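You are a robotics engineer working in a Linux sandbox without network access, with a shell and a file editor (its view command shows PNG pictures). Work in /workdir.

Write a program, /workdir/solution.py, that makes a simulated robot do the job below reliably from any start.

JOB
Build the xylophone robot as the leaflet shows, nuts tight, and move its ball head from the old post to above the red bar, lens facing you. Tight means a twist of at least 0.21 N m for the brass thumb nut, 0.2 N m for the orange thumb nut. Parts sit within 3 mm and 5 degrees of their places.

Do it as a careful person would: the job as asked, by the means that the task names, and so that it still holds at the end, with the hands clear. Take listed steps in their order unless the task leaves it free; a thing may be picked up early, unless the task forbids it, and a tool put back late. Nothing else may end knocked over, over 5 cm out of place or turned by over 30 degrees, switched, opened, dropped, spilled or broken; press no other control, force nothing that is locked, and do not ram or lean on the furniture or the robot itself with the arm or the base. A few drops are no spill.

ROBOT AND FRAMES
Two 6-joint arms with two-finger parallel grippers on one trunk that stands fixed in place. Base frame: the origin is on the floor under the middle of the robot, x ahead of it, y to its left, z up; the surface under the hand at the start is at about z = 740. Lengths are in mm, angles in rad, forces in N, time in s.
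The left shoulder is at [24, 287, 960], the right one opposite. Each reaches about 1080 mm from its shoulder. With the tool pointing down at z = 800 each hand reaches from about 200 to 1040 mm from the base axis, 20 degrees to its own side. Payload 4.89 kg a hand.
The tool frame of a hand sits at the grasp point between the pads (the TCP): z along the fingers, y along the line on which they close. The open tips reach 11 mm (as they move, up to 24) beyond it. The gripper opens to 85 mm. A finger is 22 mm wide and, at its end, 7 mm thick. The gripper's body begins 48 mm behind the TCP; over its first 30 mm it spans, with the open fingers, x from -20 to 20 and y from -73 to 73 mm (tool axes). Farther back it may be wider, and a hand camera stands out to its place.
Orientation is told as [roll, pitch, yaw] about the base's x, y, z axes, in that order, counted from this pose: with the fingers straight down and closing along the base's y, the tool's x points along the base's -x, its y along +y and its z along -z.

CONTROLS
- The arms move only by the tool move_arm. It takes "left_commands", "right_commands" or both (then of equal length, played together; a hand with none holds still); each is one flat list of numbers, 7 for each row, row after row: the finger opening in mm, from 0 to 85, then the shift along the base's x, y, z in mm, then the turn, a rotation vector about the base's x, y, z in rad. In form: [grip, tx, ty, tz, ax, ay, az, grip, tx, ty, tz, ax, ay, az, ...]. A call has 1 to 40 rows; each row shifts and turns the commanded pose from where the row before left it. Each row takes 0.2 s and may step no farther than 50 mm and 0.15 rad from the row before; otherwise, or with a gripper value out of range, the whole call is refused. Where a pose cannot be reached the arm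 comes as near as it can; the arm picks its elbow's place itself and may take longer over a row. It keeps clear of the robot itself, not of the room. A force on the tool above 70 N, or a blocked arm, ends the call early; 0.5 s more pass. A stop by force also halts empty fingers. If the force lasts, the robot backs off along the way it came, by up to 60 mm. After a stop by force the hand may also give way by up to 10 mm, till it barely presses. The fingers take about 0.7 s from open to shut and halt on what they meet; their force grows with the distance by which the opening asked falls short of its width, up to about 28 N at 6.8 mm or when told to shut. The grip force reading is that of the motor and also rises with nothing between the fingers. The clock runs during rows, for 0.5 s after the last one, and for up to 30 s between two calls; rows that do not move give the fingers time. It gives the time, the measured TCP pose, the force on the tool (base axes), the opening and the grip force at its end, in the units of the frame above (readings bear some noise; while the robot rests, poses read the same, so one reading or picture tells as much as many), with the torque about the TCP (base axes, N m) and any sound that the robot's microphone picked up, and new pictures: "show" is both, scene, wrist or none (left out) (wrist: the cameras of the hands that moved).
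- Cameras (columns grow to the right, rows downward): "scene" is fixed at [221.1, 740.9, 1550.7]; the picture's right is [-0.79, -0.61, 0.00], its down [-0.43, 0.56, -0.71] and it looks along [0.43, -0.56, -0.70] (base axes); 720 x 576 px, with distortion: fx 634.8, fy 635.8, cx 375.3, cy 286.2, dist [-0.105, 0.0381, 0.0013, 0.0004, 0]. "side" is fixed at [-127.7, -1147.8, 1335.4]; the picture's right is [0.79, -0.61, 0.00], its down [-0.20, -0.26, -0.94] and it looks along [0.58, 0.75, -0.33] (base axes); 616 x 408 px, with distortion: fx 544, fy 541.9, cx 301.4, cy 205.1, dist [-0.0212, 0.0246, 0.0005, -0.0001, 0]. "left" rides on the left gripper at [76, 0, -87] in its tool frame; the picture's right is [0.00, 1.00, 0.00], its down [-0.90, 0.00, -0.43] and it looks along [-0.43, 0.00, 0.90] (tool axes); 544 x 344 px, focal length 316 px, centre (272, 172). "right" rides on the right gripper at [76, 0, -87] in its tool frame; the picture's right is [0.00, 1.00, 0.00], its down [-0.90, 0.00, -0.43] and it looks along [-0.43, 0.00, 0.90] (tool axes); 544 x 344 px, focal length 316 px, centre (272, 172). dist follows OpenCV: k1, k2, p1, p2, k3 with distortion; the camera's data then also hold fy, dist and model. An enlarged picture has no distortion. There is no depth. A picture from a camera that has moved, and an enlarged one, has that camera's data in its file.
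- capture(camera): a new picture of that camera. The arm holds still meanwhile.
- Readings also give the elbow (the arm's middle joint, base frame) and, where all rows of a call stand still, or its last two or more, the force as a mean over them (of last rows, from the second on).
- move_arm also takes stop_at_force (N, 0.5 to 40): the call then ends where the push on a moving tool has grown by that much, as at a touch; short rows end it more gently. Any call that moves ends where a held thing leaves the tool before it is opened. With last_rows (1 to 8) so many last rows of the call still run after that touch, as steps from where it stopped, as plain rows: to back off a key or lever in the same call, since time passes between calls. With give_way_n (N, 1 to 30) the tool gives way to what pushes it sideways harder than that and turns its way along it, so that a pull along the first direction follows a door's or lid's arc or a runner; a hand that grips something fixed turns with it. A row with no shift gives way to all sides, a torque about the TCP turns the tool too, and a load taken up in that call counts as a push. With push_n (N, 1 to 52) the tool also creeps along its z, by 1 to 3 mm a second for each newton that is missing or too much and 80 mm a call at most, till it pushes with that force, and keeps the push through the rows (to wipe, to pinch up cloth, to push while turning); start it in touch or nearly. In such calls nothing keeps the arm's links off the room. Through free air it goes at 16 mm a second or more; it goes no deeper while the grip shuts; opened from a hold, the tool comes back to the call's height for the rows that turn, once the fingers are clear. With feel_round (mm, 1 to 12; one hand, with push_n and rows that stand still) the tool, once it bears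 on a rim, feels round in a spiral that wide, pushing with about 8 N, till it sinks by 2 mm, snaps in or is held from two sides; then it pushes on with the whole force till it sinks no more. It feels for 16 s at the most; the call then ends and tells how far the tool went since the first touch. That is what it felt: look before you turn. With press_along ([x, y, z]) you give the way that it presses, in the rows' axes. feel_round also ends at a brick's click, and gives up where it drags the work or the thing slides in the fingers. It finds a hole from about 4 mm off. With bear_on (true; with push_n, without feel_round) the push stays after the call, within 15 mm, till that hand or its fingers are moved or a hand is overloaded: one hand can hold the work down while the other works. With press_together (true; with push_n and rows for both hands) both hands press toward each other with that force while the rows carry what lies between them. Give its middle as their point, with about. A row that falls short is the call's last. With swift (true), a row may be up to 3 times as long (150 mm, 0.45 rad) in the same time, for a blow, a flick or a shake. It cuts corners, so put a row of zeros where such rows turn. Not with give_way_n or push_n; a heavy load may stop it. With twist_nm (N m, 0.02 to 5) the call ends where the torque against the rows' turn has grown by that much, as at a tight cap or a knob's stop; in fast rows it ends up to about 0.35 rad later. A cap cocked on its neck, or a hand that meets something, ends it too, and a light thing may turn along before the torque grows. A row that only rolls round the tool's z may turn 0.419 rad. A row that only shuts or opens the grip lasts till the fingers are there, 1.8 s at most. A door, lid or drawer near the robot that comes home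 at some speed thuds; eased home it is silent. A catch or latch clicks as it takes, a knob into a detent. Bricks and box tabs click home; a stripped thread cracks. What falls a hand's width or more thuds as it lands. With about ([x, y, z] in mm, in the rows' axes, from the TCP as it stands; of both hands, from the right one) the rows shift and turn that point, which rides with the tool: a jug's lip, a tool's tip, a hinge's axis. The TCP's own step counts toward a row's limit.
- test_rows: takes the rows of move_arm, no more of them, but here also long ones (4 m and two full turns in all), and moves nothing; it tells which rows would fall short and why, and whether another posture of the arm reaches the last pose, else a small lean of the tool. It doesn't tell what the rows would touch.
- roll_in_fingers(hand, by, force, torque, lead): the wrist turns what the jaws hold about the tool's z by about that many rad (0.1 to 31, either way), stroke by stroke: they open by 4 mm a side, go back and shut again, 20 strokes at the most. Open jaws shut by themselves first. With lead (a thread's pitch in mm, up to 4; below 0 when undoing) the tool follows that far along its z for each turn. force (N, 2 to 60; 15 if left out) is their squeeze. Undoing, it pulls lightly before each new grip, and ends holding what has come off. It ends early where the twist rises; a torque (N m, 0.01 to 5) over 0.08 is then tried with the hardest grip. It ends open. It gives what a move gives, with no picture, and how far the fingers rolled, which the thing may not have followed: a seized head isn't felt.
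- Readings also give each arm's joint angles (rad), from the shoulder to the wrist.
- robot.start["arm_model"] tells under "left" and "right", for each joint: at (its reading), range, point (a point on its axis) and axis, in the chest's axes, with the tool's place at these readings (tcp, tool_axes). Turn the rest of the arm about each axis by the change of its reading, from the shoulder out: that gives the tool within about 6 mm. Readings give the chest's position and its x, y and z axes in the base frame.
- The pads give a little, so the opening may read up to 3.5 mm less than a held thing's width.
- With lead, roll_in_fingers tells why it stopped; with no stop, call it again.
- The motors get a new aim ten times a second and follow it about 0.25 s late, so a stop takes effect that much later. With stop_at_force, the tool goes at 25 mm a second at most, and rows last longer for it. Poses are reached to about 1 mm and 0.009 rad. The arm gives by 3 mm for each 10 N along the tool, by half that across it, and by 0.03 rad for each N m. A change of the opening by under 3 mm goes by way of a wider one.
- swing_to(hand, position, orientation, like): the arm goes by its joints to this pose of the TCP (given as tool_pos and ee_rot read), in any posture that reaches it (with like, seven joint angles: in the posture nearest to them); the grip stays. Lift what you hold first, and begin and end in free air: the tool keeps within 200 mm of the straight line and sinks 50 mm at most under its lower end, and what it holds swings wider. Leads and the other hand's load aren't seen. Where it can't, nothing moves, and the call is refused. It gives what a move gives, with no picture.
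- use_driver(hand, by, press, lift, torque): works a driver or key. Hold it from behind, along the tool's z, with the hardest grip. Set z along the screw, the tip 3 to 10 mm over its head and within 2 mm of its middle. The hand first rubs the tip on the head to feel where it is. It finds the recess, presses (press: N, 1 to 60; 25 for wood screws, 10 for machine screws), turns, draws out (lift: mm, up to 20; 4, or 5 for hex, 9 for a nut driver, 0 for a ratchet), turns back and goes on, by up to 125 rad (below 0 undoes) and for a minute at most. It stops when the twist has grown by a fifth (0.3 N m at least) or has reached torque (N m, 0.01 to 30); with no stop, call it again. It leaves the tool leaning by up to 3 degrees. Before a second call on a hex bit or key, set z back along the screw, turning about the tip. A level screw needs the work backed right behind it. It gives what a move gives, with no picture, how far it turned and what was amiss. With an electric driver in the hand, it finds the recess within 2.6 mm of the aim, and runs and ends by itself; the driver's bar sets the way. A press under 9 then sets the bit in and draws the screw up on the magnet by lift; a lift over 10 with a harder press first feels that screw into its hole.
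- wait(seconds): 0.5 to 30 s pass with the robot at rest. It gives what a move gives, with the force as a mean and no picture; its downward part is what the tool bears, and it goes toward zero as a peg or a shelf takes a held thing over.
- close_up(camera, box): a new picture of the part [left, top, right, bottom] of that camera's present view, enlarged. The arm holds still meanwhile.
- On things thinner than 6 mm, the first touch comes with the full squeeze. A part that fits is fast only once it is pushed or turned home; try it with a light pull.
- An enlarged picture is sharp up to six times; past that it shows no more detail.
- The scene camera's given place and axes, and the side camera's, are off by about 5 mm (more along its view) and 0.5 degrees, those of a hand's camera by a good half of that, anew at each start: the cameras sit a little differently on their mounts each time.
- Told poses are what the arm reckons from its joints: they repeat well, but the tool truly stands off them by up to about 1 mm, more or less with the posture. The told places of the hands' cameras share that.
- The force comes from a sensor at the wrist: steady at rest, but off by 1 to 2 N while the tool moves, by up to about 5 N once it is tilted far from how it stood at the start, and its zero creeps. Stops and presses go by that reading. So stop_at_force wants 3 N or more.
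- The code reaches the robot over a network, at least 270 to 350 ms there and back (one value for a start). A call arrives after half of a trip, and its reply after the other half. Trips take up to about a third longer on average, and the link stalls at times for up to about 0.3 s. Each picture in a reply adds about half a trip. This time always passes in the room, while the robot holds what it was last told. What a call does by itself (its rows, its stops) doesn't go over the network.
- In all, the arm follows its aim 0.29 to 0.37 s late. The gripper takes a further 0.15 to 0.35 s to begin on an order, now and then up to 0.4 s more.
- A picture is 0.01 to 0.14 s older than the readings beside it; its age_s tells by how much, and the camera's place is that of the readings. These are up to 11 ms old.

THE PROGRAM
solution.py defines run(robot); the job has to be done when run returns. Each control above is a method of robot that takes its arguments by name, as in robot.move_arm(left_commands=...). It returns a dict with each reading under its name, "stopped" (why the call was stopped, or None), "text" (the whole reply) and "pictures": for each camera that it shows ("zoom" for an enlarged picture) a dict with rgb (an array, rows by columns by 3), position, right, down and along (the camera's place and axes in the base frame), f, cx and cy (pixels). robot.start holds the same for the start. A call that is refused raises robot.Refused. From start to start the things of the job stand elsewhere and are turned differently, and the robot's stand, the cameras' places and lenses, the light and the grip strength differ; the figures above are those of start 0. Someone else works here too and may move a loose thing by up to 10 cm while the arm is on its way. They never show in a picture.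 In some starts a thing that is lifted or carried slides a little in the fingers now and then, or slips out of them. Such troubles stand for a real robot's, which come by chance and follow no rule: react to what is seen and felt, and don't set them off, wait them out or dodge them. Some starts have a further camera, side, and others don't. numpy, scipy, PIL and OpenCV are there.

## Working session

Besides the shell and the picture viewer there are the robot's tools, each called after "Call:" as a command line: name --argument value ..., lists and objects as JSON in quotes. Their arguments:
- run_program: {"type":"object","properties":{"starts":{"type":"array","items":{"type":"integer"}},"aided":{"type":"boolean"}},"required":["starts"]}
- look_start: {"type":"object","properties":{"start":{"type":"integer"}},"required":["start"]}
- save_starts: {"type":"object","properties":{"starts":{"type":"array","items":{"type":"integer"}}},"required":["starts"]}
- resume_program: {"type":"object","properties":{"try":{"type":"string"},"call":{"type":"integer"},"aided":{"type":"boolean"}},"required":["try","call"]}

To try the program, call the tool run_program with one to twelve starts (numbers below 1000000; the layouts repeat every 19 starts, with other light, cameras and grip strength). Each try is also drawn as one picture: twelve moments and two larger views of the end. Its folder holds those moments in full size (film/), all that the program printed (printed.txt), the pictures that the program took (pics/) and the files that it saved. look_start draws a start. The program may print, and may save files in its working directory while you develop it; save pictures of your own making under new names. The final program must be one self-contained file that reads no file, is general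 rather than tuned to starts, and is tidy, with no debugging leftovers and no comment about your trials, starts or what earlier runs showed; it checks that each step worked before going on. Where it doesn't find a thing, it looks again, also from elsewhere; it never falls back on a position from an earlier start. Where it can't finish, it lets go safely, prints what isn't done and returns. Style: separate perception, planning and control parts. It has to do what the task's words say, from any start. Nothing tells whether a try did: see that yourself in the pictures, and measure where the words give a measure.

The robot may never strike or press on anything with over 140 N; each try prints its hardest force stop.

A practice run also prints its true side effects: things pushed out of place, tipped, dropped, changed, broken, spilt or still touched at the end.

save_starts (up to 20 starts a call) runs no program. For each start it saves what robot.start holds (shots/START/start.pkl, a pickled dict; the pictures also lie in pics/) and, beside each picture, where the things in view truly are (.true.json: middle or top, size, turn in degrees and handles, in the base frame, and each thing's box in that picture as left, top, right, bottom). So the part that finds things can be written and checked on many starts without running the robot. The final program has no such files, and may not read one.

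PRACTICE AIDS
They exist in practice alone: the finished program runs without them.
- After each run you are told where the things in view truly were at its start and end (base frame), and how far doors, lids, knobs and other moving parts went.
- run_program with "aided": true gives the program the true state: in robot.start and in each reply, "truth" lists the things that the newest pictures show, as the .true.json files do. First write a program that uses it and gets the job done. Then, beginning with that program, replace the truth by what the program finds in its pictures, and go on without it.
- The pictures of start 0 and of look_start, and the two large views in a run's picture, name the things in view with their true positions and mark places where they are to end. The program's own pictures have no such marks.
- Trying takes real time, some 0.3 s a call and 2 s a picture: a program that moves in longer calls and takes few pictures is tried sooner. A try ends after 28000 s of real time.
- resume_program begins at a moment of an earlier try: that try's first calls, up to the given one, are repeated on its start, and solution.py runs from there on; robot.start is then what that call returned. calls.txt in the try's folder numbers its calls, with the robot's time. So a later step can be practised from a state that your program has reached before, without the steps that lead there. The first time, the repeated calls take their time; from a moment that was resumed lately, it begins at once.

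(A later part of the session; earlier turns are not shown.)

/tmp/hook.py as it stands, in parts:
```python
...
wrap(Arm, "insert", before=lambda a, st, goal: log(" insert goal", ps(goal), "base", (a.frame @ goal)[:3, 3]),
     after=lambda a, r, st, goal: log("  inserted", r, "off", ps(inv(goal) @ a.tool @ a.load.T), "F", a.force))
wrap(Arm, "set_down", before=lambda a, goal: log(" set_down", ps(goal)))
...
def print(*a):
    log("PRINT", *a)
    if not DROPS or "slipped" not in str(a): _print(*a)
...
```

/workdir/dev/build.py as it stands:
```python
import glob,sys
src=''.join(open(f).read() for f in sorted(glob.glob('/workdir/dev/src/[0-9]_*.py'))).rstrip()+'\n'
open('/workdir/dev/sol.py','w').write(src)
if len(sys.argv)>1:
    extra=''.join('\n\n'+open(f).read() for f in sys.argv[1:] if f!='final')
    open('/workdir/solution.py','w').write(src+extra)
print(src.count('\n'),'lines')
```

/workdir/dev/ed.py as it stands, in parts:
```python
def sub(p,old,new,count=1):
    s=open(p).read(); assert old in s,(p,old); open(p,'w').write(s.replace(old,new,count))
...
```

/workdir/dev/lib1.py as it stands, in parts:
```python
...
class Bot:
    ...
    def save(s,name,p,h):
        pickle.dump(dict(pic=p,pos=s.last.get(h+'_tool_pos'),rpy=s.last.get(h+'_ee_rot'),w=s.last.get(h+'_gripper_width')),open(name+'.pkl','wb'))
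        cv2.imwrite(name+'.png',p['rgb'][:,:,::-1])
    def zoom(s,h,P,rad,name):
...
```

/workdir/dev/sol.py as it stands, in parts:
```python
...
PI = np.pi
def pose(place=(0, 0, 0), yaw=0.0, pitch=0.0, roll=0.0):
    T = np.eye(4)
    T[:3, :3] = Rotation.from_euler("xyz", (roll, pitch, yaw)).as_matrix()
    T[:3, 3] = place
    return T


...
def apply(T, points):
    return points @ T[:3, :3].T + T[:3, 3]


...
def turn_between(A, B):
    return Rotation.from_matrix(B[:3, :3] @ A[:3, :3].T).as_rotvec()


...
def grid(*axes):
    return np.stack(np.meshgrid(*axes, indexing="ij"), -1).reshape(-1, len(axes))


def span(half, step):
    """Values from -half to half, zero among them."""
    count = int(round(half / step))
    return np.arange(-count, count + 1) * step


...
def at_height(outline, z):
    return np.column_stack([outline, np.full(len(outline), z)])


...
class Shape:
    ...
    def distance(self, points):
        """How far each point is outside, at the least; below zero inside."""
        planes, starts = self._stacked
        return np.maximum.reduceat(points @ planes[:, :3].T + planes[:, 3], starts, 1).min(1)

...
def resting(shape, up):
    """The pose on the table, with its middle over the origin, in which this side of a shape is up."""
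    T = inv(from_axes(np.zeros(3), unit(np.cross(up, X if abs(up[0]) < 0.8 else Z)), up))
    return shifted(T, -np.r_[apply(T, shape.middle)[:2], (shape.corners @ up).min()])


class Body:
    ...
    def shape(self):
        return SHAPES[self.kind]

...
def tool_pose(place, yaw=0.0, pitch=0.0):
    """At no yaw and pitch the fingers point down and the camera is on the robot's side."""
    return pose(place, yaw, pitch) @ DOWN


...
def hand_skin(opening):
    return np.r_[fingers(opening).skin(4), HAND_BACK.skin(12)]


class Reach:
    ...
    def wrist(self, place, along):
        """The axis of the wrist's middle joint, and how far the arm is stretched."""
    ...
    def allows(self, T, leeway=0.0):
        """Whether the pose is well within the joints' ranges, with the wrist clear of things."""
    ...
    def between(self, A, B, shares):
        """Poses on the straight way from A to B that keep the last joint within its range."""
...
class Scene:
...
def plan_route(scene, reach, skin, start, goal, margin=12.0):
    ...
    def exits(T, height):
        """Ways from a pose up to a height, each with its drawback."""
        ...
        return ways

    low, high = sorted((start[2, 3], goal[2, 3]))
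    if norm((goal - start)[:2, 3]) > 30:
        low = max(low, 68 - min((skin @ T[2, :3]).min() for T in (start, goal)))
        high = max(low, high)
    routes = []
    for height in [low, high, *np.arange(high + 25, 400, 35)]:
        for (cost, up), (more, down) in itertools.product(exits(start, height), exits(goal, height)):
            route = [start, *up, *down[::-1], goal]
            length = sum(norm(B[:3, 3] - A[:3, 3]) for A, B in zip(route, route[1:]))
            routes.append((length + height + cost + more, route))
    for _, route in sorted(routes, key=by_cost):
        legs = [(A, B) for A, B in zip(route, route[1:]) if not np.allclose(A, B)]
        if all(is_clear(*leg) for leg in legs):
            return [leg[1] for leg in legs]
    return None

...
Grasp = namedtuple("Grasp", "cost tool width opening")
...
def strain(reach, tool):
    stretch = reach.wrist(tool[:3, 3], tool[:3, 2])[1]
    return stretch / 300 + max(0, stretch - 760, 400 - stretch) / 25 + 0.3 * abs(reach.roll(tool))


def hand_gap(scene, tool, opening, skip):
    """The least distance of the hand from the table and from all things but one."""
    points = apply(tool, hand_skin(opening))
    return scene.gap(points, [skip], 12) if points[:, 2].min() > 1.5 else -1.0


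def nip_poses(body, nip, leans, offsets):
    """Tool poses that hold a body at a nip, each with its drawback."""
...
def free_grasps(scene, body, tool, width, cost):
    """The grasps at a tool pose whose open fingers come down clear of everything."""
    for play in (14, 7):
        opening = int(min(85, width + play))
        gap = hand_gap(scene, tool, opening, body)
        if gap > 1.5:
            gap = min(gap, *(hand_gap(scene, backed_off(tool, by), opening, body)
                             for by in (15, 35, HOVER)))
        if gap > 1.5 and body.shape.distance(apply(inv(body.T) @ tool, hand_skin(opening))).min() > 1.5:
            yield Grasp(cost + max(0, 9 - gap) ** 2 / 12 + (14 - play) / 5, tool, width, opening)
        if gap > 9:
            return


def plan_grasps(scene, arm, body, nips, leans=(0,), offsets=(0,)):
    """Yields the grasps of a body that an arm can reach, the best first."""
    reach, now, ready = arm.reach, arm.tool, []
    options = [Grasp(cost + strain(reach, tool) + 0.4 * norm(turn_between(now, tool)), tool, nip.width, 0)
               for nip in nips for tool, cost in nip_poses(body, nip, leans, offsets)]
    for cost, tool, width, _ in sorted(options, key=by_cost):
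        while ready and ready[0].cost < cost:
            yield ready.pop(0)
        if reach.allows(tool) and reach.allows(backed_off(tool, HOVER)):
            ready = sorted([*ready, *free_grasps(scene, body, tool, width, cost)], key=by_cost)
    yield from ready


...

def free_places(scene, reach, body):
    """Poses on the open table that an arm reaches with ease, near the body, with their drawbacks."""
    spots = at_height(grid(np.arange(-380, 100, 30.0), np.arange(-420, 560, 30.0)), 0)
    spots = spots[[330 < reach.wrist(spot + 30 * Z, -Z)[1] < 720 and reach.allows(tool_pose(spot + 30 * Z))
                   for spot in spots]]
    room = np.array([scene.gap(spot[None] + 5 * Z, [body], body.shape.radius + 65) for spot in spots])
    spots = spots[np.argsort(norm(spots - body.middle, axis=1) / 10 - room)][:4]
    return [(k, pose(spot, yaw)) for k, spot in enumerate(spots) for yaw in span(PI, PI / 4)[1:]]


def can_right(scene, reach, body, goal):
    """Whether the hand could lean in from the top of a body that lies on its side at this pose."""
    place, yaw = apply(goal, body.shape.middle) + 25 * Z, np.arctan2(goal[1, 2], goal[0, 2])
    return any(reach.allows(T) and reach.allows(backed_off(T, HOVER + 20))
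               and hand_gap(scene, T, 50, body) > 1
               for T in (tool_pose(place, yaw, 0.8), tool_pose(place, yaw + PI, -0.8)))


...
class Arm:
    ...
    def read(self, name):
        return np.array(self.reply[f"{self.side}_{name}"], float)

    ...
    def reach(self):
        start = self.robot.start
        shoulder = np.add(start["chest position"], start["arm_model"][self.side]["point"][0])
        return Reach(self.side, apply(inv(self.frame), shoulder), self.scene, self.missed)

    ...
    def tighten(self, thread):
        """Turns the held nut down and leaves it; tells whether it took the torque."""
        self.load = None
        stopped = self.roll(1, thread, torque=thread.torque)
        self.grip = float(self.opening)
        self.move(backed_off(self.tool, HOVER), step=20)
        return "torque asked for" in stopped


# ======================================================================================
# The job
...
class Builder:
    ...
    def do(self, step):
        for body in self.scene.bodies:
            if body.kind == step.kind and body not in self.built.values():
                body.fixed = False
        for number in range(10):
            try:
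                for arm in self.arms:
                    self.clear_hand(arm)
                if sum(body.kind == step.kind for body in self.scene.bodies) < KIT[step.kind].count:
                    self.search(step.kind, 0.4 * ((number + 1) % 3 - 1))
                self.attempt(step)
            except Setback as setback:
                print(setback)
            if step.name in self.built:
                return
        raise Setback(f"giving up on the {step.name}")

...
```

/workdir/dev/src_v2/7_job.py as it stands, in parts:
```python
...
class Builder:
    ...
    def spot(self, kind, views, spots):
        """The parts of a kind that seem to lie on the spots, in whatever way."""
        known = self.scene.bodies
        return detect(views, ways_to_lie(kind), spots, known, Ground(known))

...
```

```bash
cd /workdir; cat dev/src/3_perception.py
```

```text
# ======================================================================================
# Perception
# ======================================================================================

HEADINGS = 8  # edge directions told apart
Fit = namedtuple("Fit", "T support seen")


def told_pose(picture):
    axes = np.column_stack([picture[name] for name in ("right", "down", "along")])
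    return nudge(np.r_[picture["position"], Rotation.from_matrix(axes).as_rotvec()])


def heading_of(normals):
    return np.round(np.arctan2(normals[:, 1], normals[:, 0]) * HEADINGS / PI).astype(int) % HEADINGS


@functools.lru_cache(None)
def table_points(step):
    return at_height(grid(*(np.arange(low, high, step) for low, high in TABLE.T)), 0)


class View:
    """A picture, the pose of its camera, and the known shapes that may hide things in it."""

    def __init__(self, picture, camera, tool, blockers):
        self.rgb, self.camera, self.tool, self.blockers = picture["rgb"], camera, tool, blockers
        self.told = told_pose(picture)
        self.focal = picture["f"]
        self.centre = np.array([picture["cx"], picture["cy"]]) - 0.5
        self.size = np.array(self.rgb.shape[1::-1])
        self.smooth = cv2.GaussianBlur(self.rgb.astype(np.float32), (0, 0), 0.7)
        self.grain = np.median(norm(np.diff(self.smooth, axis=1), axis=2))
        self.familiar = np.zeros((0, 3))  # rows, columns and headings of edges to overlook
        self._edge_maps, self._paint_maps, self._way_maps = {}, {}, {}

    @property
    def eye(self):
        return self.camera[:3, 3]

    def local(self, points):
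        return (points - self.eye) @ self.camera[:3, :3]

    def project(self, points):
        local = self.local(points)
        return self.centre + self.focal * local[..., :2] / np.maximum(local[..., 2:], 1)

    def on_level(self, pixels, z):
        """Where the rays of these pixels meet the height z."""
        rays = at_height((pixels - self.centre) / self.focal, 1) @ self.camera[:3, :3].T
        return self.eye + rays * (z - self.eye[2]) / rays[:, 2:]

    def grain_size(self, point):
        """The width of a pixel at this point."""
        return max(self.local(point)[2], 1) / self.focal

    def depth(self):
        """For each pixel, how far it is to the nearest blocker."""
        depth = np.full(self.size[::-1] // 2, 1e4, np.float32)
        pixels = grid(*(2 * np.arange(n) + 0.5 for n in depth.shape))[:, ::-1]
        rays = at_height((pixels - self.centre) / self.focal, 1).reshape(*depth.shape, 3)
        for shape, T in self.blockers:
            relative = inv(T) @ self.camera
            for hull, planes in zip(shape.solids, shape.faces):
                corners = self.project(apply(T, hull.points)) / 2
                low = np.clip(corners.min(0) - 1, 0, self.size // 2).astype(int)
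                high = np.clip(corners.max(0) + 2, 0, self.size // 2).astype(int)
                window = np.s_[low[1]:high[1], low[0]:high[0]]
                gain = rays[window] @ (planes[:, :3] @ relative[:3, :3]).T + 1e-9
                crossing = -(planes[:, :3] @ relative[:3, 3] + planes[:, 3]) / gain
                enter = np.where(gain < 0, crossing, 0).max(2)
                hit = (enter > 0) & (enter < np.where(gain > 0, crossing, 1e4).min(2))
                depth[window] = np.where(hit, np.minimum(depth[window], enter), depth[window])
        return cv2.erode(depth, np.ones((3, 3)))

    def shows(self, points):
        pixels, distance = self.project(points), self.local(points)[:, 2]
        inside = ((pixels > 3) & (pixels < self.size - 4)).all(1) & (distance > 30)
        u, v = (pixels.clip(0, self.size - 1) / 2).astype(int).T
        return inside & (distance < self.depth[v, u] + 2 + 6 * distance / self.focal)

    def outline(self, shape, T, step):
        """The edge points that this view shows of a shape, and their normals in the picture."""
        points, tangents = shape.outline(apply(inv(T), self.eye), step)
        placed = apply(T, points)
        along = self.project(placed + 0.1 * tangents @ T[:3, :3].T) - self.project(placed)
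        shown = self.shows(placed)
        return points[shown], unit(along[shown] + 1e-9)[:, ::-1] * [1, -1]

    def overlook(self, things):
        """Makes this view blind to the edges of known shapes, given with their poses."""
        edges = [(apply(T, points), normals) for shape, T in things
                 for points, normals in [self.outline(shape, T, 1.0)]]
        points, normals = (np.concatenate(column) for column in zip(*edges))
        self.familiar = np.column_stack([self.project(points)[:, ::-1], heading_of(normals)])
        self._edge_maps = {}
        return self

    def edge_map(self, shrink):
        """For each heading, how edge-like each pixel of the shrunk picture is, from 0 to 1."""
        if shrink not in self._edge_maps:
            image = cv2.GaussianBlur(self.smooth, (0, 0), 0.4 * shrink)[::shrink, ::shrink]
            image = np.log(image + 25)
            du, dv = (cv2.Sobel(image, -1, *order, scale=1 / 8) for order in ((1, 0), (0, 1)))
            slopes = np.array([norm(du * np.cos(a) + dv * np.sin(a), axis=2)
                               for a in np.arange(HEADINGS) * PI / HEADINGS], np.float32)
            floor = 1.5 * np.median(slopes)
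            edges = (slopes - 1.5 * np.roll(slopes, HEADINGS // 2, 0) - floor).clip(0)
            edges /= edges + floor + 0.015
            familiar = (self.familiar / [shrink, shrink, 1]).round().astype(int)
            for down, right, turn in grid(*[range(-2, 3)] * 2, range(-1, 2)):
                rows, columns, headings = (familiar + [down, right, turn]).T
                edges[headings % HEADINGS, rows.clip(0, len(du) - 1),
                      columns.clip(0, len(du.T[0]) - 1)] = 0
            spread = [cv2.blur(cv2.dilate(layer, np.ones((3, 3))), (3, 3)) for layer in edges]
            self._edge_maps[shrink] = (np.array(spread) * 2 + edges) / 3
        return self._edge_maps[shrink]

    def pixels_of(self, points, shifts, shrink=1):
        """Rows and columns, in the shrunk picture, of the points moved by each of the shifts."""
        x, y, z = (np.add.outer(a, b, dtype=np.float32) for a, b in
                   zip((shifts @ self.camera[:3, :3]).T, self.local(points).T))
        zoom, centre = np.float32(self.focal / shrink) / z, self.centre / shrink + 0.5
        last = (self.size - 1) // shrink
        return ((y * zoom + float(centre[1])).astype(int).clip(0, last[1]),
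                (x * zoom + float(centre[0])).astype(int).clip(0, last[0]))

    def scores(self, shape, T, shifts, coarseness):
        """How well the picture's edges bear out a shape at T moved by each of the shifts."""
        points, normals = self.outline(shape, T, round(max(2, shape.radius / 10)))
        if len(points) < 12:
            return np.zeros(len(shifts))
        shrink = max(1, round(coarseness / 2 / self.grain_size(apply(T, shape.middle))))
        rows, columns = self.pixels_of(apply(T, points), shifts, shrink)
        return self.edge_map(shrink)[heading_of(normals), rows, columns].sum(1) / (len(points) + 6)

    def tint(self):
        """Each pixel's colour against the table's, in the terms of COLOURS."""
        red, green, blue = np.log(self.smooth + 8).transpose(2, 0, 1)
        tint = np.dstack([red - green, blue - green, green])
        table = table_points(8)
        table = table[self.shows(table)]
        samples = tint[self.pixels_of(table, np.zeros((1, 3)))][0] if len(table) > 20 else tint[::8]
        samples = samples.reshape(-1, 3)
        bluest = samples[samples[:, 1] - samples[:, 0] >= np.median(samples[:, 1] - samples[:, 0])]
        return tint - np.median(bluest, axis=0)

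    def paint(self, colours):
        """How well each pixel suits any of these colours, from 0 to 1."""
        if colours not in self._paint_maps:
            misses = [np.square(np.square((self.tint - np.float32(middle)) / np.float32(spread)))
                      for middle, spread in map(COLOURS.get, colours)]
            glare = (self.smooth.min(2) > 215) & ("pale" in colours or "steel" in colours)
            self._paint_maps[colours] = np.maximum(np.exp(-np.sum(misses, axis=3).min(0)), glare)
        return self._paint_maps[colours]

    def way_to_paint(self, kind, points):
        """How far each point is, across the view, from anything in the colour of a kind of part."""
        if kind not in self._way_maps:
            bare = np.all([self.paint(coat.colours) < 0.5 for coat in KIT[kind].coats], axis=0)
            self._way_maps[kind] = cv2.distanceTransform(np.uint8(bare), cv2.DIST_L2, 3)
        pixels = self.pixels_of(points, np.zeros((1, 3)))
        return self._way_maps[kind][pixels][0] * self.local(points)[:, 2] / self.focal

    def colour_shares(self, kind, T, shifts):
        """How much of a part at T, moved by each of the shifts, is seen in its own colours.

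        Its top counts for half, as its sides may be in deep shade.
        """
        toward = unit(self.eye - shifts.mean(0) - apply(T, SHAPES[kind].middle))
        points = SHAPES[kind].surface(T[2, :3], toward @ T[:3, :3])
        rows, columns = self.pixels_of(apply(T, points), shifts)
        depth = np.add.outer(shifts @ self.camera[:3, 2], self.local(apply(T, points))[:, 2])
        shown, shares = self.depth[rows // 2, columns // 2] > depth - 8, np.ones(len(shifts))
        for colours, low, high in KIT[kind].coats:
            coated = (low < points[:, 2]) & (points[:, 2] < high)
            if coated.sum() > 4:
                suiting = (self.paint(colours)[rows, columns] * shown) @ coated
                shares = np.minimum(shares, suiting / (1.0 * shown @ coated).clip(0.8 * coated.sum()))
        return shares

    def nearest_edges(self, pixels, normals, reach):
        """For each pixel, the offset along its normal of the likeliest edge, or nan."""
        steps = span(reach + 1.5, 0.5)
        tangents = normals[:, ::-1] * [1, -1]
        profile = 0
        for side in (-1.5, 0, 1.5):
            spots = (pixels + side * tangents)[:, None] + steps[:, None] * normals[:, None]
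            profile += cv2.remap(self.smooth, spots.astype(np.float32), None, cv2.INTER_CUBIC,
                                 borderMode=cv2.BORDER_REPLICATE) / 3
        slope = norm(profile[:, 2:] - profile[:, :-2], axis=2)
        before, here, after, steps = slope[:, :-2], slope[:, 1:-1], slope[:, 2:], steps[2:-2]
        peaks = (here > before) & (here >= after) & (here > 1.5 + 1.5 * self.grain)
        merit = np.where(peaks, np.sqrt(here) * np.exp(-0.5 * (steps / reach) ** 2), 0)
        best = np.arange(len(pixels)), merit.argmax(1)
        bend = np.minimum(before[best] - 2 * here[best] + after[best], -1e-6)
        offsets = steps[best[1]] + 0.25 * (before[best] - after[best]) / bend
        return np.where(merit[best] > 0, offsets, np.nan)

    def matches(self, shape, T, reach):
        """Model points with the picture's edge points and normals, found within reach mm."""
        size = self.grain_size(apply(T, shape.middle))
        points, normals = self.outline(shape, T, 1.0 if size < 0.6 else 2.0)
        if not len(points):
            return points, normals, normals, 0
        pixels = self.project(apply(T, points))
        offsets = self.nearest_edges(pixels, normals, max(1.5, reach / size))
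        found = np.isfinite(offsets)
        edges = pixels + offsets[:, None] * normals
        return points[found], edges[found], normals[found], len(points)


def refine(shape, T, views, slack, pivot=None, reaches=(2, 1.2, 0.7, 0.5)):
    """Pulls a pose onto the pictures' edges.

    slack tells how far it may be off along and about the axes of pivot, by default its middle.
    """
    start, free = T, np.flatnonzero(slack)
    stiffness = 1 / np.array(slack, float)[free] ** 2
    change, support, seen = np.zeros(6), 0, 0
    pivot = pose(apply(T, shape.middle)) if pivot is None else pivot
    for reach in reaches:
        matches = [view.matches(shape, T, reach) for view in views]
        seen = sum(match[3] for match in matches)
        for _ in range(3):
            system, pull, support = np.diag(stiffness), stiffness * change[free], 0
            for view, (points, edges, normals, _) in zip(views, matches):
                placed = apply(T, points)
                local, size = view.local(placed), view.grain_size(apply(T, shape.middle))
                errors = ((view.project(placed) - edges) * normals).sum(1)
                slope = np.column_stack([normals, -(normals * local[:, :2]).sum(1) / local[:, 2]])
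                slope = (slope * view.focal / local[:, 2:]) @ view.camera[:3, :3].T @ pivot[:3, :3]
                arms = apply(inv(pivot), placed) - change[:3]
                jacobian = np.column_stack([slope, np.cross(arms, slope)])[:, free]
                weights = 1 / (1 + (errors / max(0.5, reach / size / 3)) ** 2)
                weights *= 100 / (len(points) + 30) / (1 + (0.15 / size) ** 2)
                system += jacobian.T @ (weights[:, None] * jacobian)
                pull += jacobian.T @ (weights * errors)
                support += (abs(errors) < max(0.8, 0.45 / size)).sum()
            change[free] -= np.linalg.solve(system, pull)
            T = pivot @ nudge(change) @ inv(pivot) @ start
    return Fit(T, support / (seen + 5), seen)


def best_of(shape, views, poses, shifts, coarseness):
    """The pose and shift, of those given, that the views bear out best."""
    table = np.array([sum(view.scores(shape, T, shifts, coarseness) for view in views)
                      for T in poses])
    row, column = np.unravel_index(table.argmax(), table.shape)
    return shifted(poses[row], shifts[column])


def turned(shape, T, axis, angles):
    """The poses of a shape turned about its middle."""
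    pivot = pose(apply(T, shape.middle))
    return [pivot @ nudge(np.r_[0, 0, 0, angle * axis]) @ inv(pivot) @ T for angle in angles]


def find_red_bar(view, table_height):
    """A first guess of the bench frame, from a view that is placed in the robot's frame."""
    red, green, blue = view.smooth.transpose(2, 0, 1)
    for ratio in (1.9, 1.7, 2.2):
        mask = (red > ratio * green) & (green < 1.4 * blue + 8)
        if not mask.any():
            continue
        mask &= red > 0.65 * np.percentile(red[mask], 85)
        labels = cv2.connectedComponents(mask.astype(np.uint8))[1]
        for label in np.flatnonzero(np.bincount(labels.ravel())[1:] > 150) + 1:
            points = view.on_level(np.argwhere(labels == label)[:, ::-1], table_height + RED_BAR[2])
            variances, axes = np.linalg.eigh(np.cov(points[:, :2].T))
            width, length = np.sqrt(12 * variances.clip(0))
            if 23 < width < 31 and 94 < length < 108:
                yaw = np.arctan(axes[1, 1] / axes[0, 1])
                return pose(points.mean(0), yaw) @ pose(-RED_BAR)
    return None


def calibrate(views, frame, mount):
    """The bench frame and the camera's error on its mount that best explain views of the base."""
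    shape = SHAPES["xylophone"]

    def place_cameras(x):
        new_frame, new_mount = frame @ pose(x[:3], x[3] / 200), mount @ nudge(x[4:10] / scale)
        for view, jitter in zip(views, x[10:].reshape(-1, 3)):
            view.camera = shifted(inv(new_frame) @ view.told @ new_mount, jitter)
        return new_frame, new_mount

    def errors(x):
        place_cameras(x)
        misses = [((view.project(points) - edges) * normals).sum(1)
                  for view, (points, edges, normals, _) in zip(views, matches)]
        robust = np.arcsinh(np.concatenate(misses) / 0.3)
        return np.r_[0.25 * robust, x[:10] / 5, x[10:] / 0.3]

    scale, x = np.array([1, 1, 1, 300, 300, 300]), np.zeros(10 + 3 * len(views))
    place_cameras(x)
    poses = []
    for view in views:
        T = best_of(shape, [view], [np.eye(4)], grid(span(7, 1), span(7, 1), [0]), 1.5)
        poses.append(refine(shape, T, [view], (3, 3, 3, 0.01, 0.01, 0.02), None, (3, 2, 1, 0.5)).T)
    for _ in range(2):
        matches = [view.matches(shape, T, 0.7) for view, T in zip(views, poses)]
        x = least_squares(errors, x, method="lm").x
        frame_and_mount, poses = place_cameras(x), [np.eye(4)] * len(views)
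    support = refine(shape, np.eye(4), views, [0.01] * 3 + [0] * 3, reaches=[0.7]).support
    return (*frame_and_mount, support)
```

```bash
cd /workdir; awk 'length>100 {print FILENAME":"FNR": "length}' dev/src/*.py; python3 -m pyflakes dev/sol.py 2>&1 | head; python3 - <<'E'
import ast,re,collections
s=open('/workdir/dev/sol.py').read()
t=ast.parse(s)
names=collections.Counter(re.findall(r'[A-Za-z_][A-Za-z_0-9]*',s))
for n in ast.walk(t):
    if isinstance(n,(ast.FunctionDef,ast.ClassDef)) and names[n.name]<2: print('unused',n.name)
    if isinstance(n,ast.Name) and isinstance(n.ctx,ast.Store) and names[n.id]<2: print('unused var',n.id,n.lineno)
    if isinstance(n,ast.Attribute) and isinstance(n.ctx,ast.Store) and names[n.attr]<2: print('unused attr',n.attr,n.lineno)
    if isinstance(n,ast.FunctionDef):
        used={x.id for x in ast.walk(n) if isinstance(x,ast.Name) and isinstance(x.ctx,ast.Load)}
        for x in ast.walk(n):
            if isinstance(x,ast.Name) and isinstance(x.ctx,ast.Store) and x.id not in used and x.id!='_': print('unused local',n.name,x.id)
        for a in n.args.args:
            if a.arg not in used and a.arg!='self': print('unused arg',n.name,a.arg)
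E
cat dev/ed.py; ls start0/pics; ls runs/025_start34/film runs/025_start34/*.png 2>/dev/null | head -20
```

```text
dev/src/1_geometry.py:266: 102
dev/src/3_perception.py:181: 102
dev/src/5_planning.py:144: 101
dev/src/5_planning.py:219: 104
dev/src/5_planning.py:228: 106
dev/src/5_planning.py:266: 101
dev/src/5_planning.py:268: 107
dev/src/5_planning.py:270: 102
python3.13: No module named pyflakes
unused run
unused force
def sub(p,old,new,count=1):
    s=open(p).read(); assert old in s,(p,old); open(p,'w').write(s.replace(old,new,count))
def between(p,a,b,new):
    s=open(p).read(); i=s.index(a); j=s.index(b,i) if b else len(s); open(p,'w').write(s[:i]+new+s[j:])
G,C,P,S,L,K,J=['/workdir/dev/src/'+n+'.py' for n in '1_geometry 2_catalogue 3_perception 4_search 5_planning 6_control 7_job'.split()]
000_left.json
000_left.png
000_right.json
000_right.png
000_scene.json
000_scene.png
000_side.json
000_side.png
runs/025_start34/film.png

runs/025_start34/film:
00_0s.png
01_37s.png
02_78s.png
03_134s.png
04_190s.png
05_269s.png
06_337s.png
07_464s.png
08_654s.png
09_885s.png
10_1078s.png
11_1208s.png
```

View /workdir/runs/025_start34/film.png

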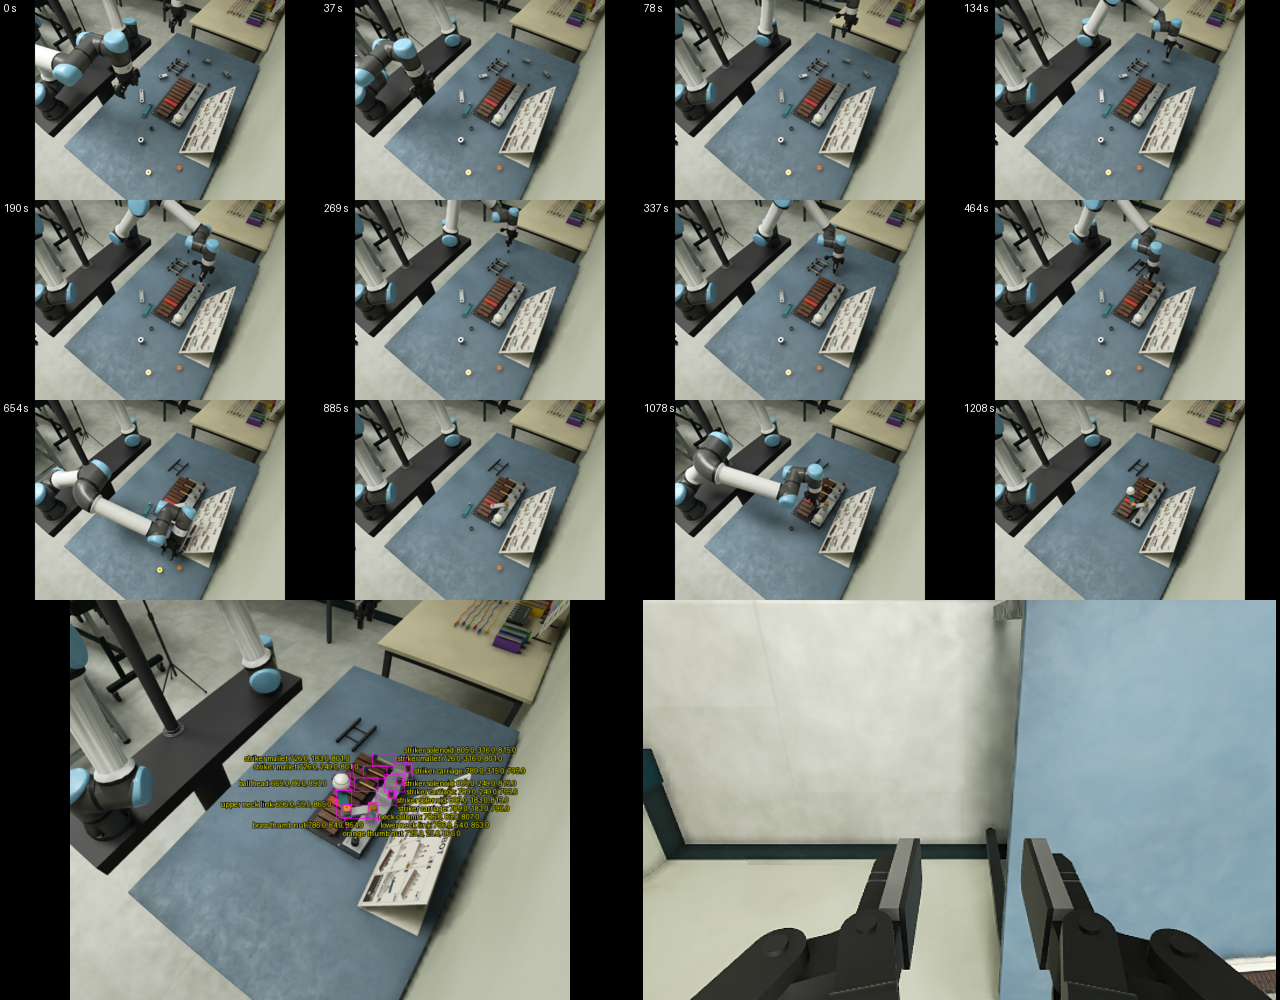

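```bash
cd /workdir; ls; ls dev | tr '\n' ' '; cat runs/025_start34/printed.txt | tail; ls runs/025_start34/pics | head -5; ls runs/025_start34/pics | wc -l; du -sh runs; df -h . | tail -1
```

```text
dev
pics
runs
shots
solution.py
start0
ba0.py ba1.py base0.pkl base_left.pkl base_right.pkl build.py cal_left0.npy collect.py data.py dd.py ed.py eng0.py fl.sh go.sh hook.py lg.sh lib0.py lib1.py m1.py m2.py m3.py m4.py m5.py m6.py mont.py pr.sh sol.py src src_v1 src_v2 src_v3 src_v4 t1.py t2.py t3.py t4.py t5.py t6.py t7.py t8.py t9.py truth.py the solenoid slipped out of the fingers
the brass nut slipped out of the fingers
the brass nut is not as it was seen
the brass nut did not go in
the xylophone robot is built
000_left.json
000_left.png
000_right.json
000_right.png
000_scene.json
298
2.9G	runs
/dev/vda        252G  4.4G   77G   6% /
```

```bash
cd /workdir; ls pics | head -50; ls runs | head -30; ls runs/001*/ runs/002*/ | head -40
```

```text
002_start0
003_start0
004_start0
005_start0
006_start0
007_start0
008_start0
009_start0
010_start0
011_start0
012_start0
013_start11
013_start14
013_start15
013_start17
013_start3
013_start4
013_start5
013_start6
013_start9
014_start0
015_start0
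016_start1
016_start2
016_start3
016_start4
016_start5
016_start6
017_start0
017_start10
runs/002_start0/:
calls.txt
film
film.png
pics
printed.txt
solution.pyls: cannot access 'runs/001*/': No such file or directory
```

```bash
cd /workdir; ls runs/002_start0/pics runs/003_start0/pics | grep png | tr '\n' ' '; cat runs/002_start0/solution.py | head -40; ls /tmp/*.png 2>/dev/null | head -50 | tr '\n' ' '
```

```text
000_left.png 000_right.png 000_scene.png 000_side.png 001_zoom.png 002_zoom.png 003_zoom.png 004_zoom.png 005_zoom.png 006_zoom.png 007_zoom.png 000_left.png 000_right.png 000_scene.png 000_side.png 002_left.png 003_zoom.png 004_zoom.png 005_zoom.png 006_zoom.png 007_zoom.png 009_zoom.png 010_zoom.png 011_zoom.png 012_zoom.png def run(robot):
    r=robot.close_up(camera="scene",box=[210,35,430,285])
    print(r['text'])
    for b in ([225,110,325,210],[290,70,390,170],[250,180,350,280],[320,130,420,230],[330,150,560,340],[270,300,420,420]):
        r=robot.close_up(camera="scene",box=b)
/tmp/v.png /tmp/v0.png /tmp/v1.png /tmp/v2.png 
```

```bash
cd /workdir; python3 - <<'E'
from PIL import Image
import glob
for f in sorted(glob.glob('runs/003_start0/pics/*zoom.png')): print(f, Image.open(f).size)
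fs=sorted(glob.glob('runs/003_start0/pics/*zoom.png'))
ims=[Image.open(f).convert('RGB') for f in fs]
W=Image.new('RGB',(544*3,344*3))
for k,i in enumerate(ims): W.paste(i.resize((544,344)),(544*(k%3),344*(k//3)))
W.save('/tmp/leaf.png')
E
```

```text
runs/003_start0/pics/003_zoom.png (544, 344)
runs/003_start0/pics/004_zoom.png (544, 344)
runs/003_start0/pics/005_zoom.png (544, 344)
runs/003_start0/pics/006_zoom.png (544, 344)
runs/003_start0/pics/007_zoom.png (544, 344)
runs/003_start0/pics/009_zoom.png (544, 344)
runs/003_start0/pics/010_zoom.png (544, 344)
runs/003_start0/pics/011_zoom.png (544, 344)
runs/003_start0/pics/012_zoom.png (544, 344)
```

View /tmp/leaf.png

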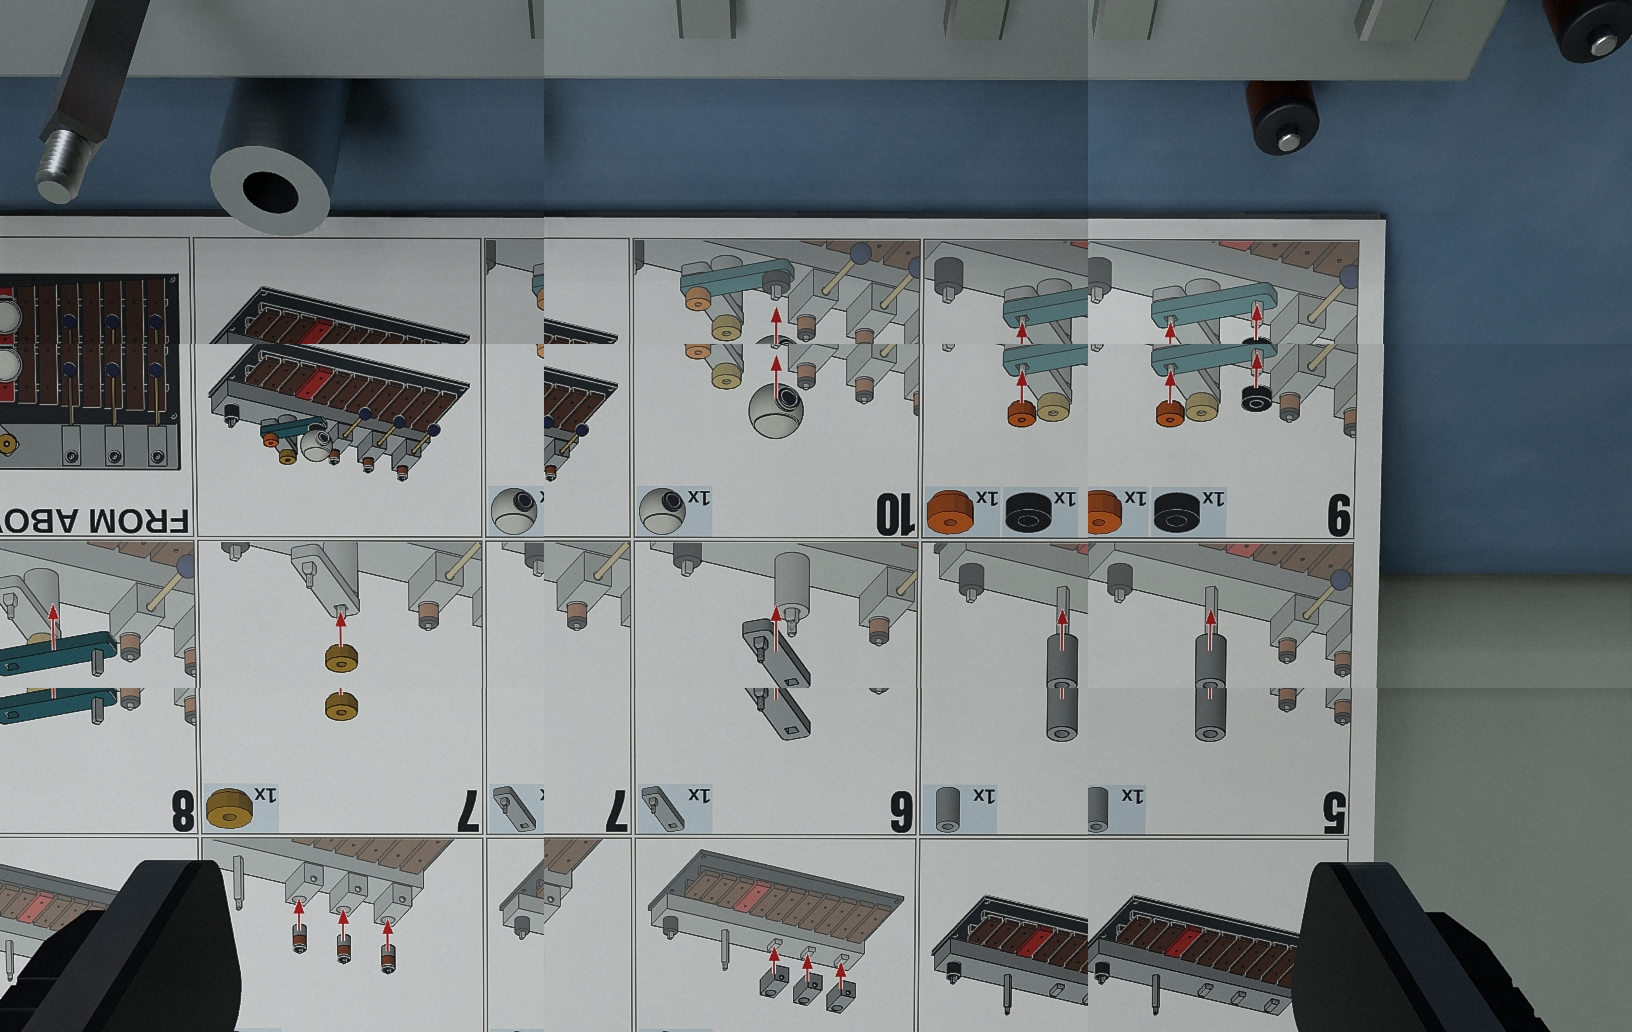

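```bash
cd /workdir/dev; python3 - <<'E'
from ed import *
sub(G,'"""The pose on the table, with its middle over the origin, in which this side of a shape is up."""','"""The pose of a shape that lies with this side up and its middle over the origin."""')
sub(P,'''                shares = np.minimum(shares, suiting / (1.0 * shown @ coated).clip(0.8 * coated.sum()))
''','''                in_view = (1.0 * shown @ coated).clip(0.8 * coated.sum())
                shares = np.minimum(shares, suiting / in_view)
''')
sub(P,'# Perception\n','# Perception: pictures, and how shapes are fitted to them\n')
s=open(S).read()
bar='# '+'='*86+'\n'
open(S,'w').write(bar+'# Perception: finding the parts\n'+bar+'\n'+s)
sub(L,'''        for (cost, up), (more, down) in itertools.product(exits(start, height), exits(goal, height)):
''','''        pairs = itertools.product(exits(start, height), exits(goal, height))
        for (cost, up), (more, down) in pairs:
''')
sub(L,'''        gap = hand_gap(scene, tool, opening, body)
        if gap > 1.5:''','''        hand = apply(inv(body.T) @ tool, hand_skin(opening))
        gap = hand_gap(scene, tool, opening, body)
        if gap > 1.5:''')
sub(L,'''body.shape.distance(apply(inv(body.T) @ tool, hand_skin(opening))).min() > 1.5:''','''body.shape.distance(hand).min() > 1.5:''')
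sub(L,'''    options = [Grasp(cost + strain(reach, tool) + 0.4 * norm(turn_between(now, tool)), tool, nip.width, 0)
               for nip in nips for tool, cost in nip_poses(body, nip, leans, offsets)]
    for cost, tool, width, _ in sorted(options, key=by_cost):
''','''    options = [(cost + strain(reach, tool) + 0.4 * norm(turn_between(now, tool)), tool, nip.width)
               for nip in nips for tool, cost in nip_poses(body, nip, leans, offsets)]
    for cost, tool, width in sorted(options, key=by_cost):
''')
between(L,'def free_places','def can_right','''def free_places(scene, reach, body):
    """Poses on the open table, in easy reach and near the body, each with its drawback."""
    def is_handy(place):
        return 330 < reach.wrist(place, -Z)[1] < 720 and reach.allows(tool_pose(place))

    spots = at_height(grid(np.arange(-380, 100, 30.0), np.arange(-420, 560, 30.0)), 0)
    spots = spots[[is_handy(spot + 30 * Z) for spot in spots]]
    room = [scene.gap(spot[None] + 5 * Z, [body], body.shape.radius + 65) for spot in spots]
    spots = spots[np.argsort(norm(spots - body.middle, axis=1) / 10 - room)][:4]
    return [(k, pose(spot, yaw)) for k, spot in enumerate(spots) for yaw in span(PI, PI / 4)[1:]]


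''')
sub(K,'''    @property
    def force(self):
        return self.read("contact_force") @ self.frame[:3, :3]

''','')
sub(K,'''        return "torque asked for" in stopped

''','''        return "torque asked for" in stopped


''')
sub(J,'for number in range(10):','for number in range(12):')
sub('/workdir/dev/hook.py','"F", a.force))','"F", a.read("contact_force")))')
E
tail -c 200 src/2_catalogue.py | cat -A | tail -4; cd ..; python3 dev/build.py; awk 'length>100 {print FILENAME":"FNR": "length}' dev/sol.py; grep -n -B3 '^# =====' dev/sol.py | grep -v '^[0-9]*.# ' | head -60; cat dev/go.sh
```

```text
]$
PLACES = {"xylophone": np.eye(4), **{step.name: step.place for step in STEPS}}$
$
$
2020 lines
17-from scipy.spatial import ConvexHull
18-from scipy.spatial.transform import Rotation
19-
--
288-        return apply(self.T, self.shape.middle)
289-
290-
--
543-PLACES = {"xylophone": np.eye(4), **{step.name: step.place for step in STEPS}}
544-
545-
--
854-    return (*frame_and_mount, support)
855-
856-
--
1128-            scene.bodies.append(body)
1129-
1130-
--
1490-            or plan_taking(scene, arms, [body for body in bodies if not body.askew], step, goal))
1491-
1492-
--
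1775-
1776-
1777-
#!/bin/bash
# usage: go.sh [checkpoint|-] [drops dict] [seed]
cd /workdir
cp dev/hook.py /tmp/hook.py
if [ -n "$1" ] && [ "$1" != - ]; then sed -i "s#^RESUME = None#RESUME = '/workdir/$1'#" /tmp/hook.py; fi
if [ -n "$2" ]; then sed -i "s#^DROPS = {}#DROPS = $2#; s#^SEED = 0#SEED = ${3:-0}#" /tmp/hook.py; fi
python3 dev/build.py /tmp/hook.py
python3 -c "import solution"
```

```bash
cd /workdir; cp -r dev/src dev/src_v5; dev/go.sh
```

```text
2020 lines
```

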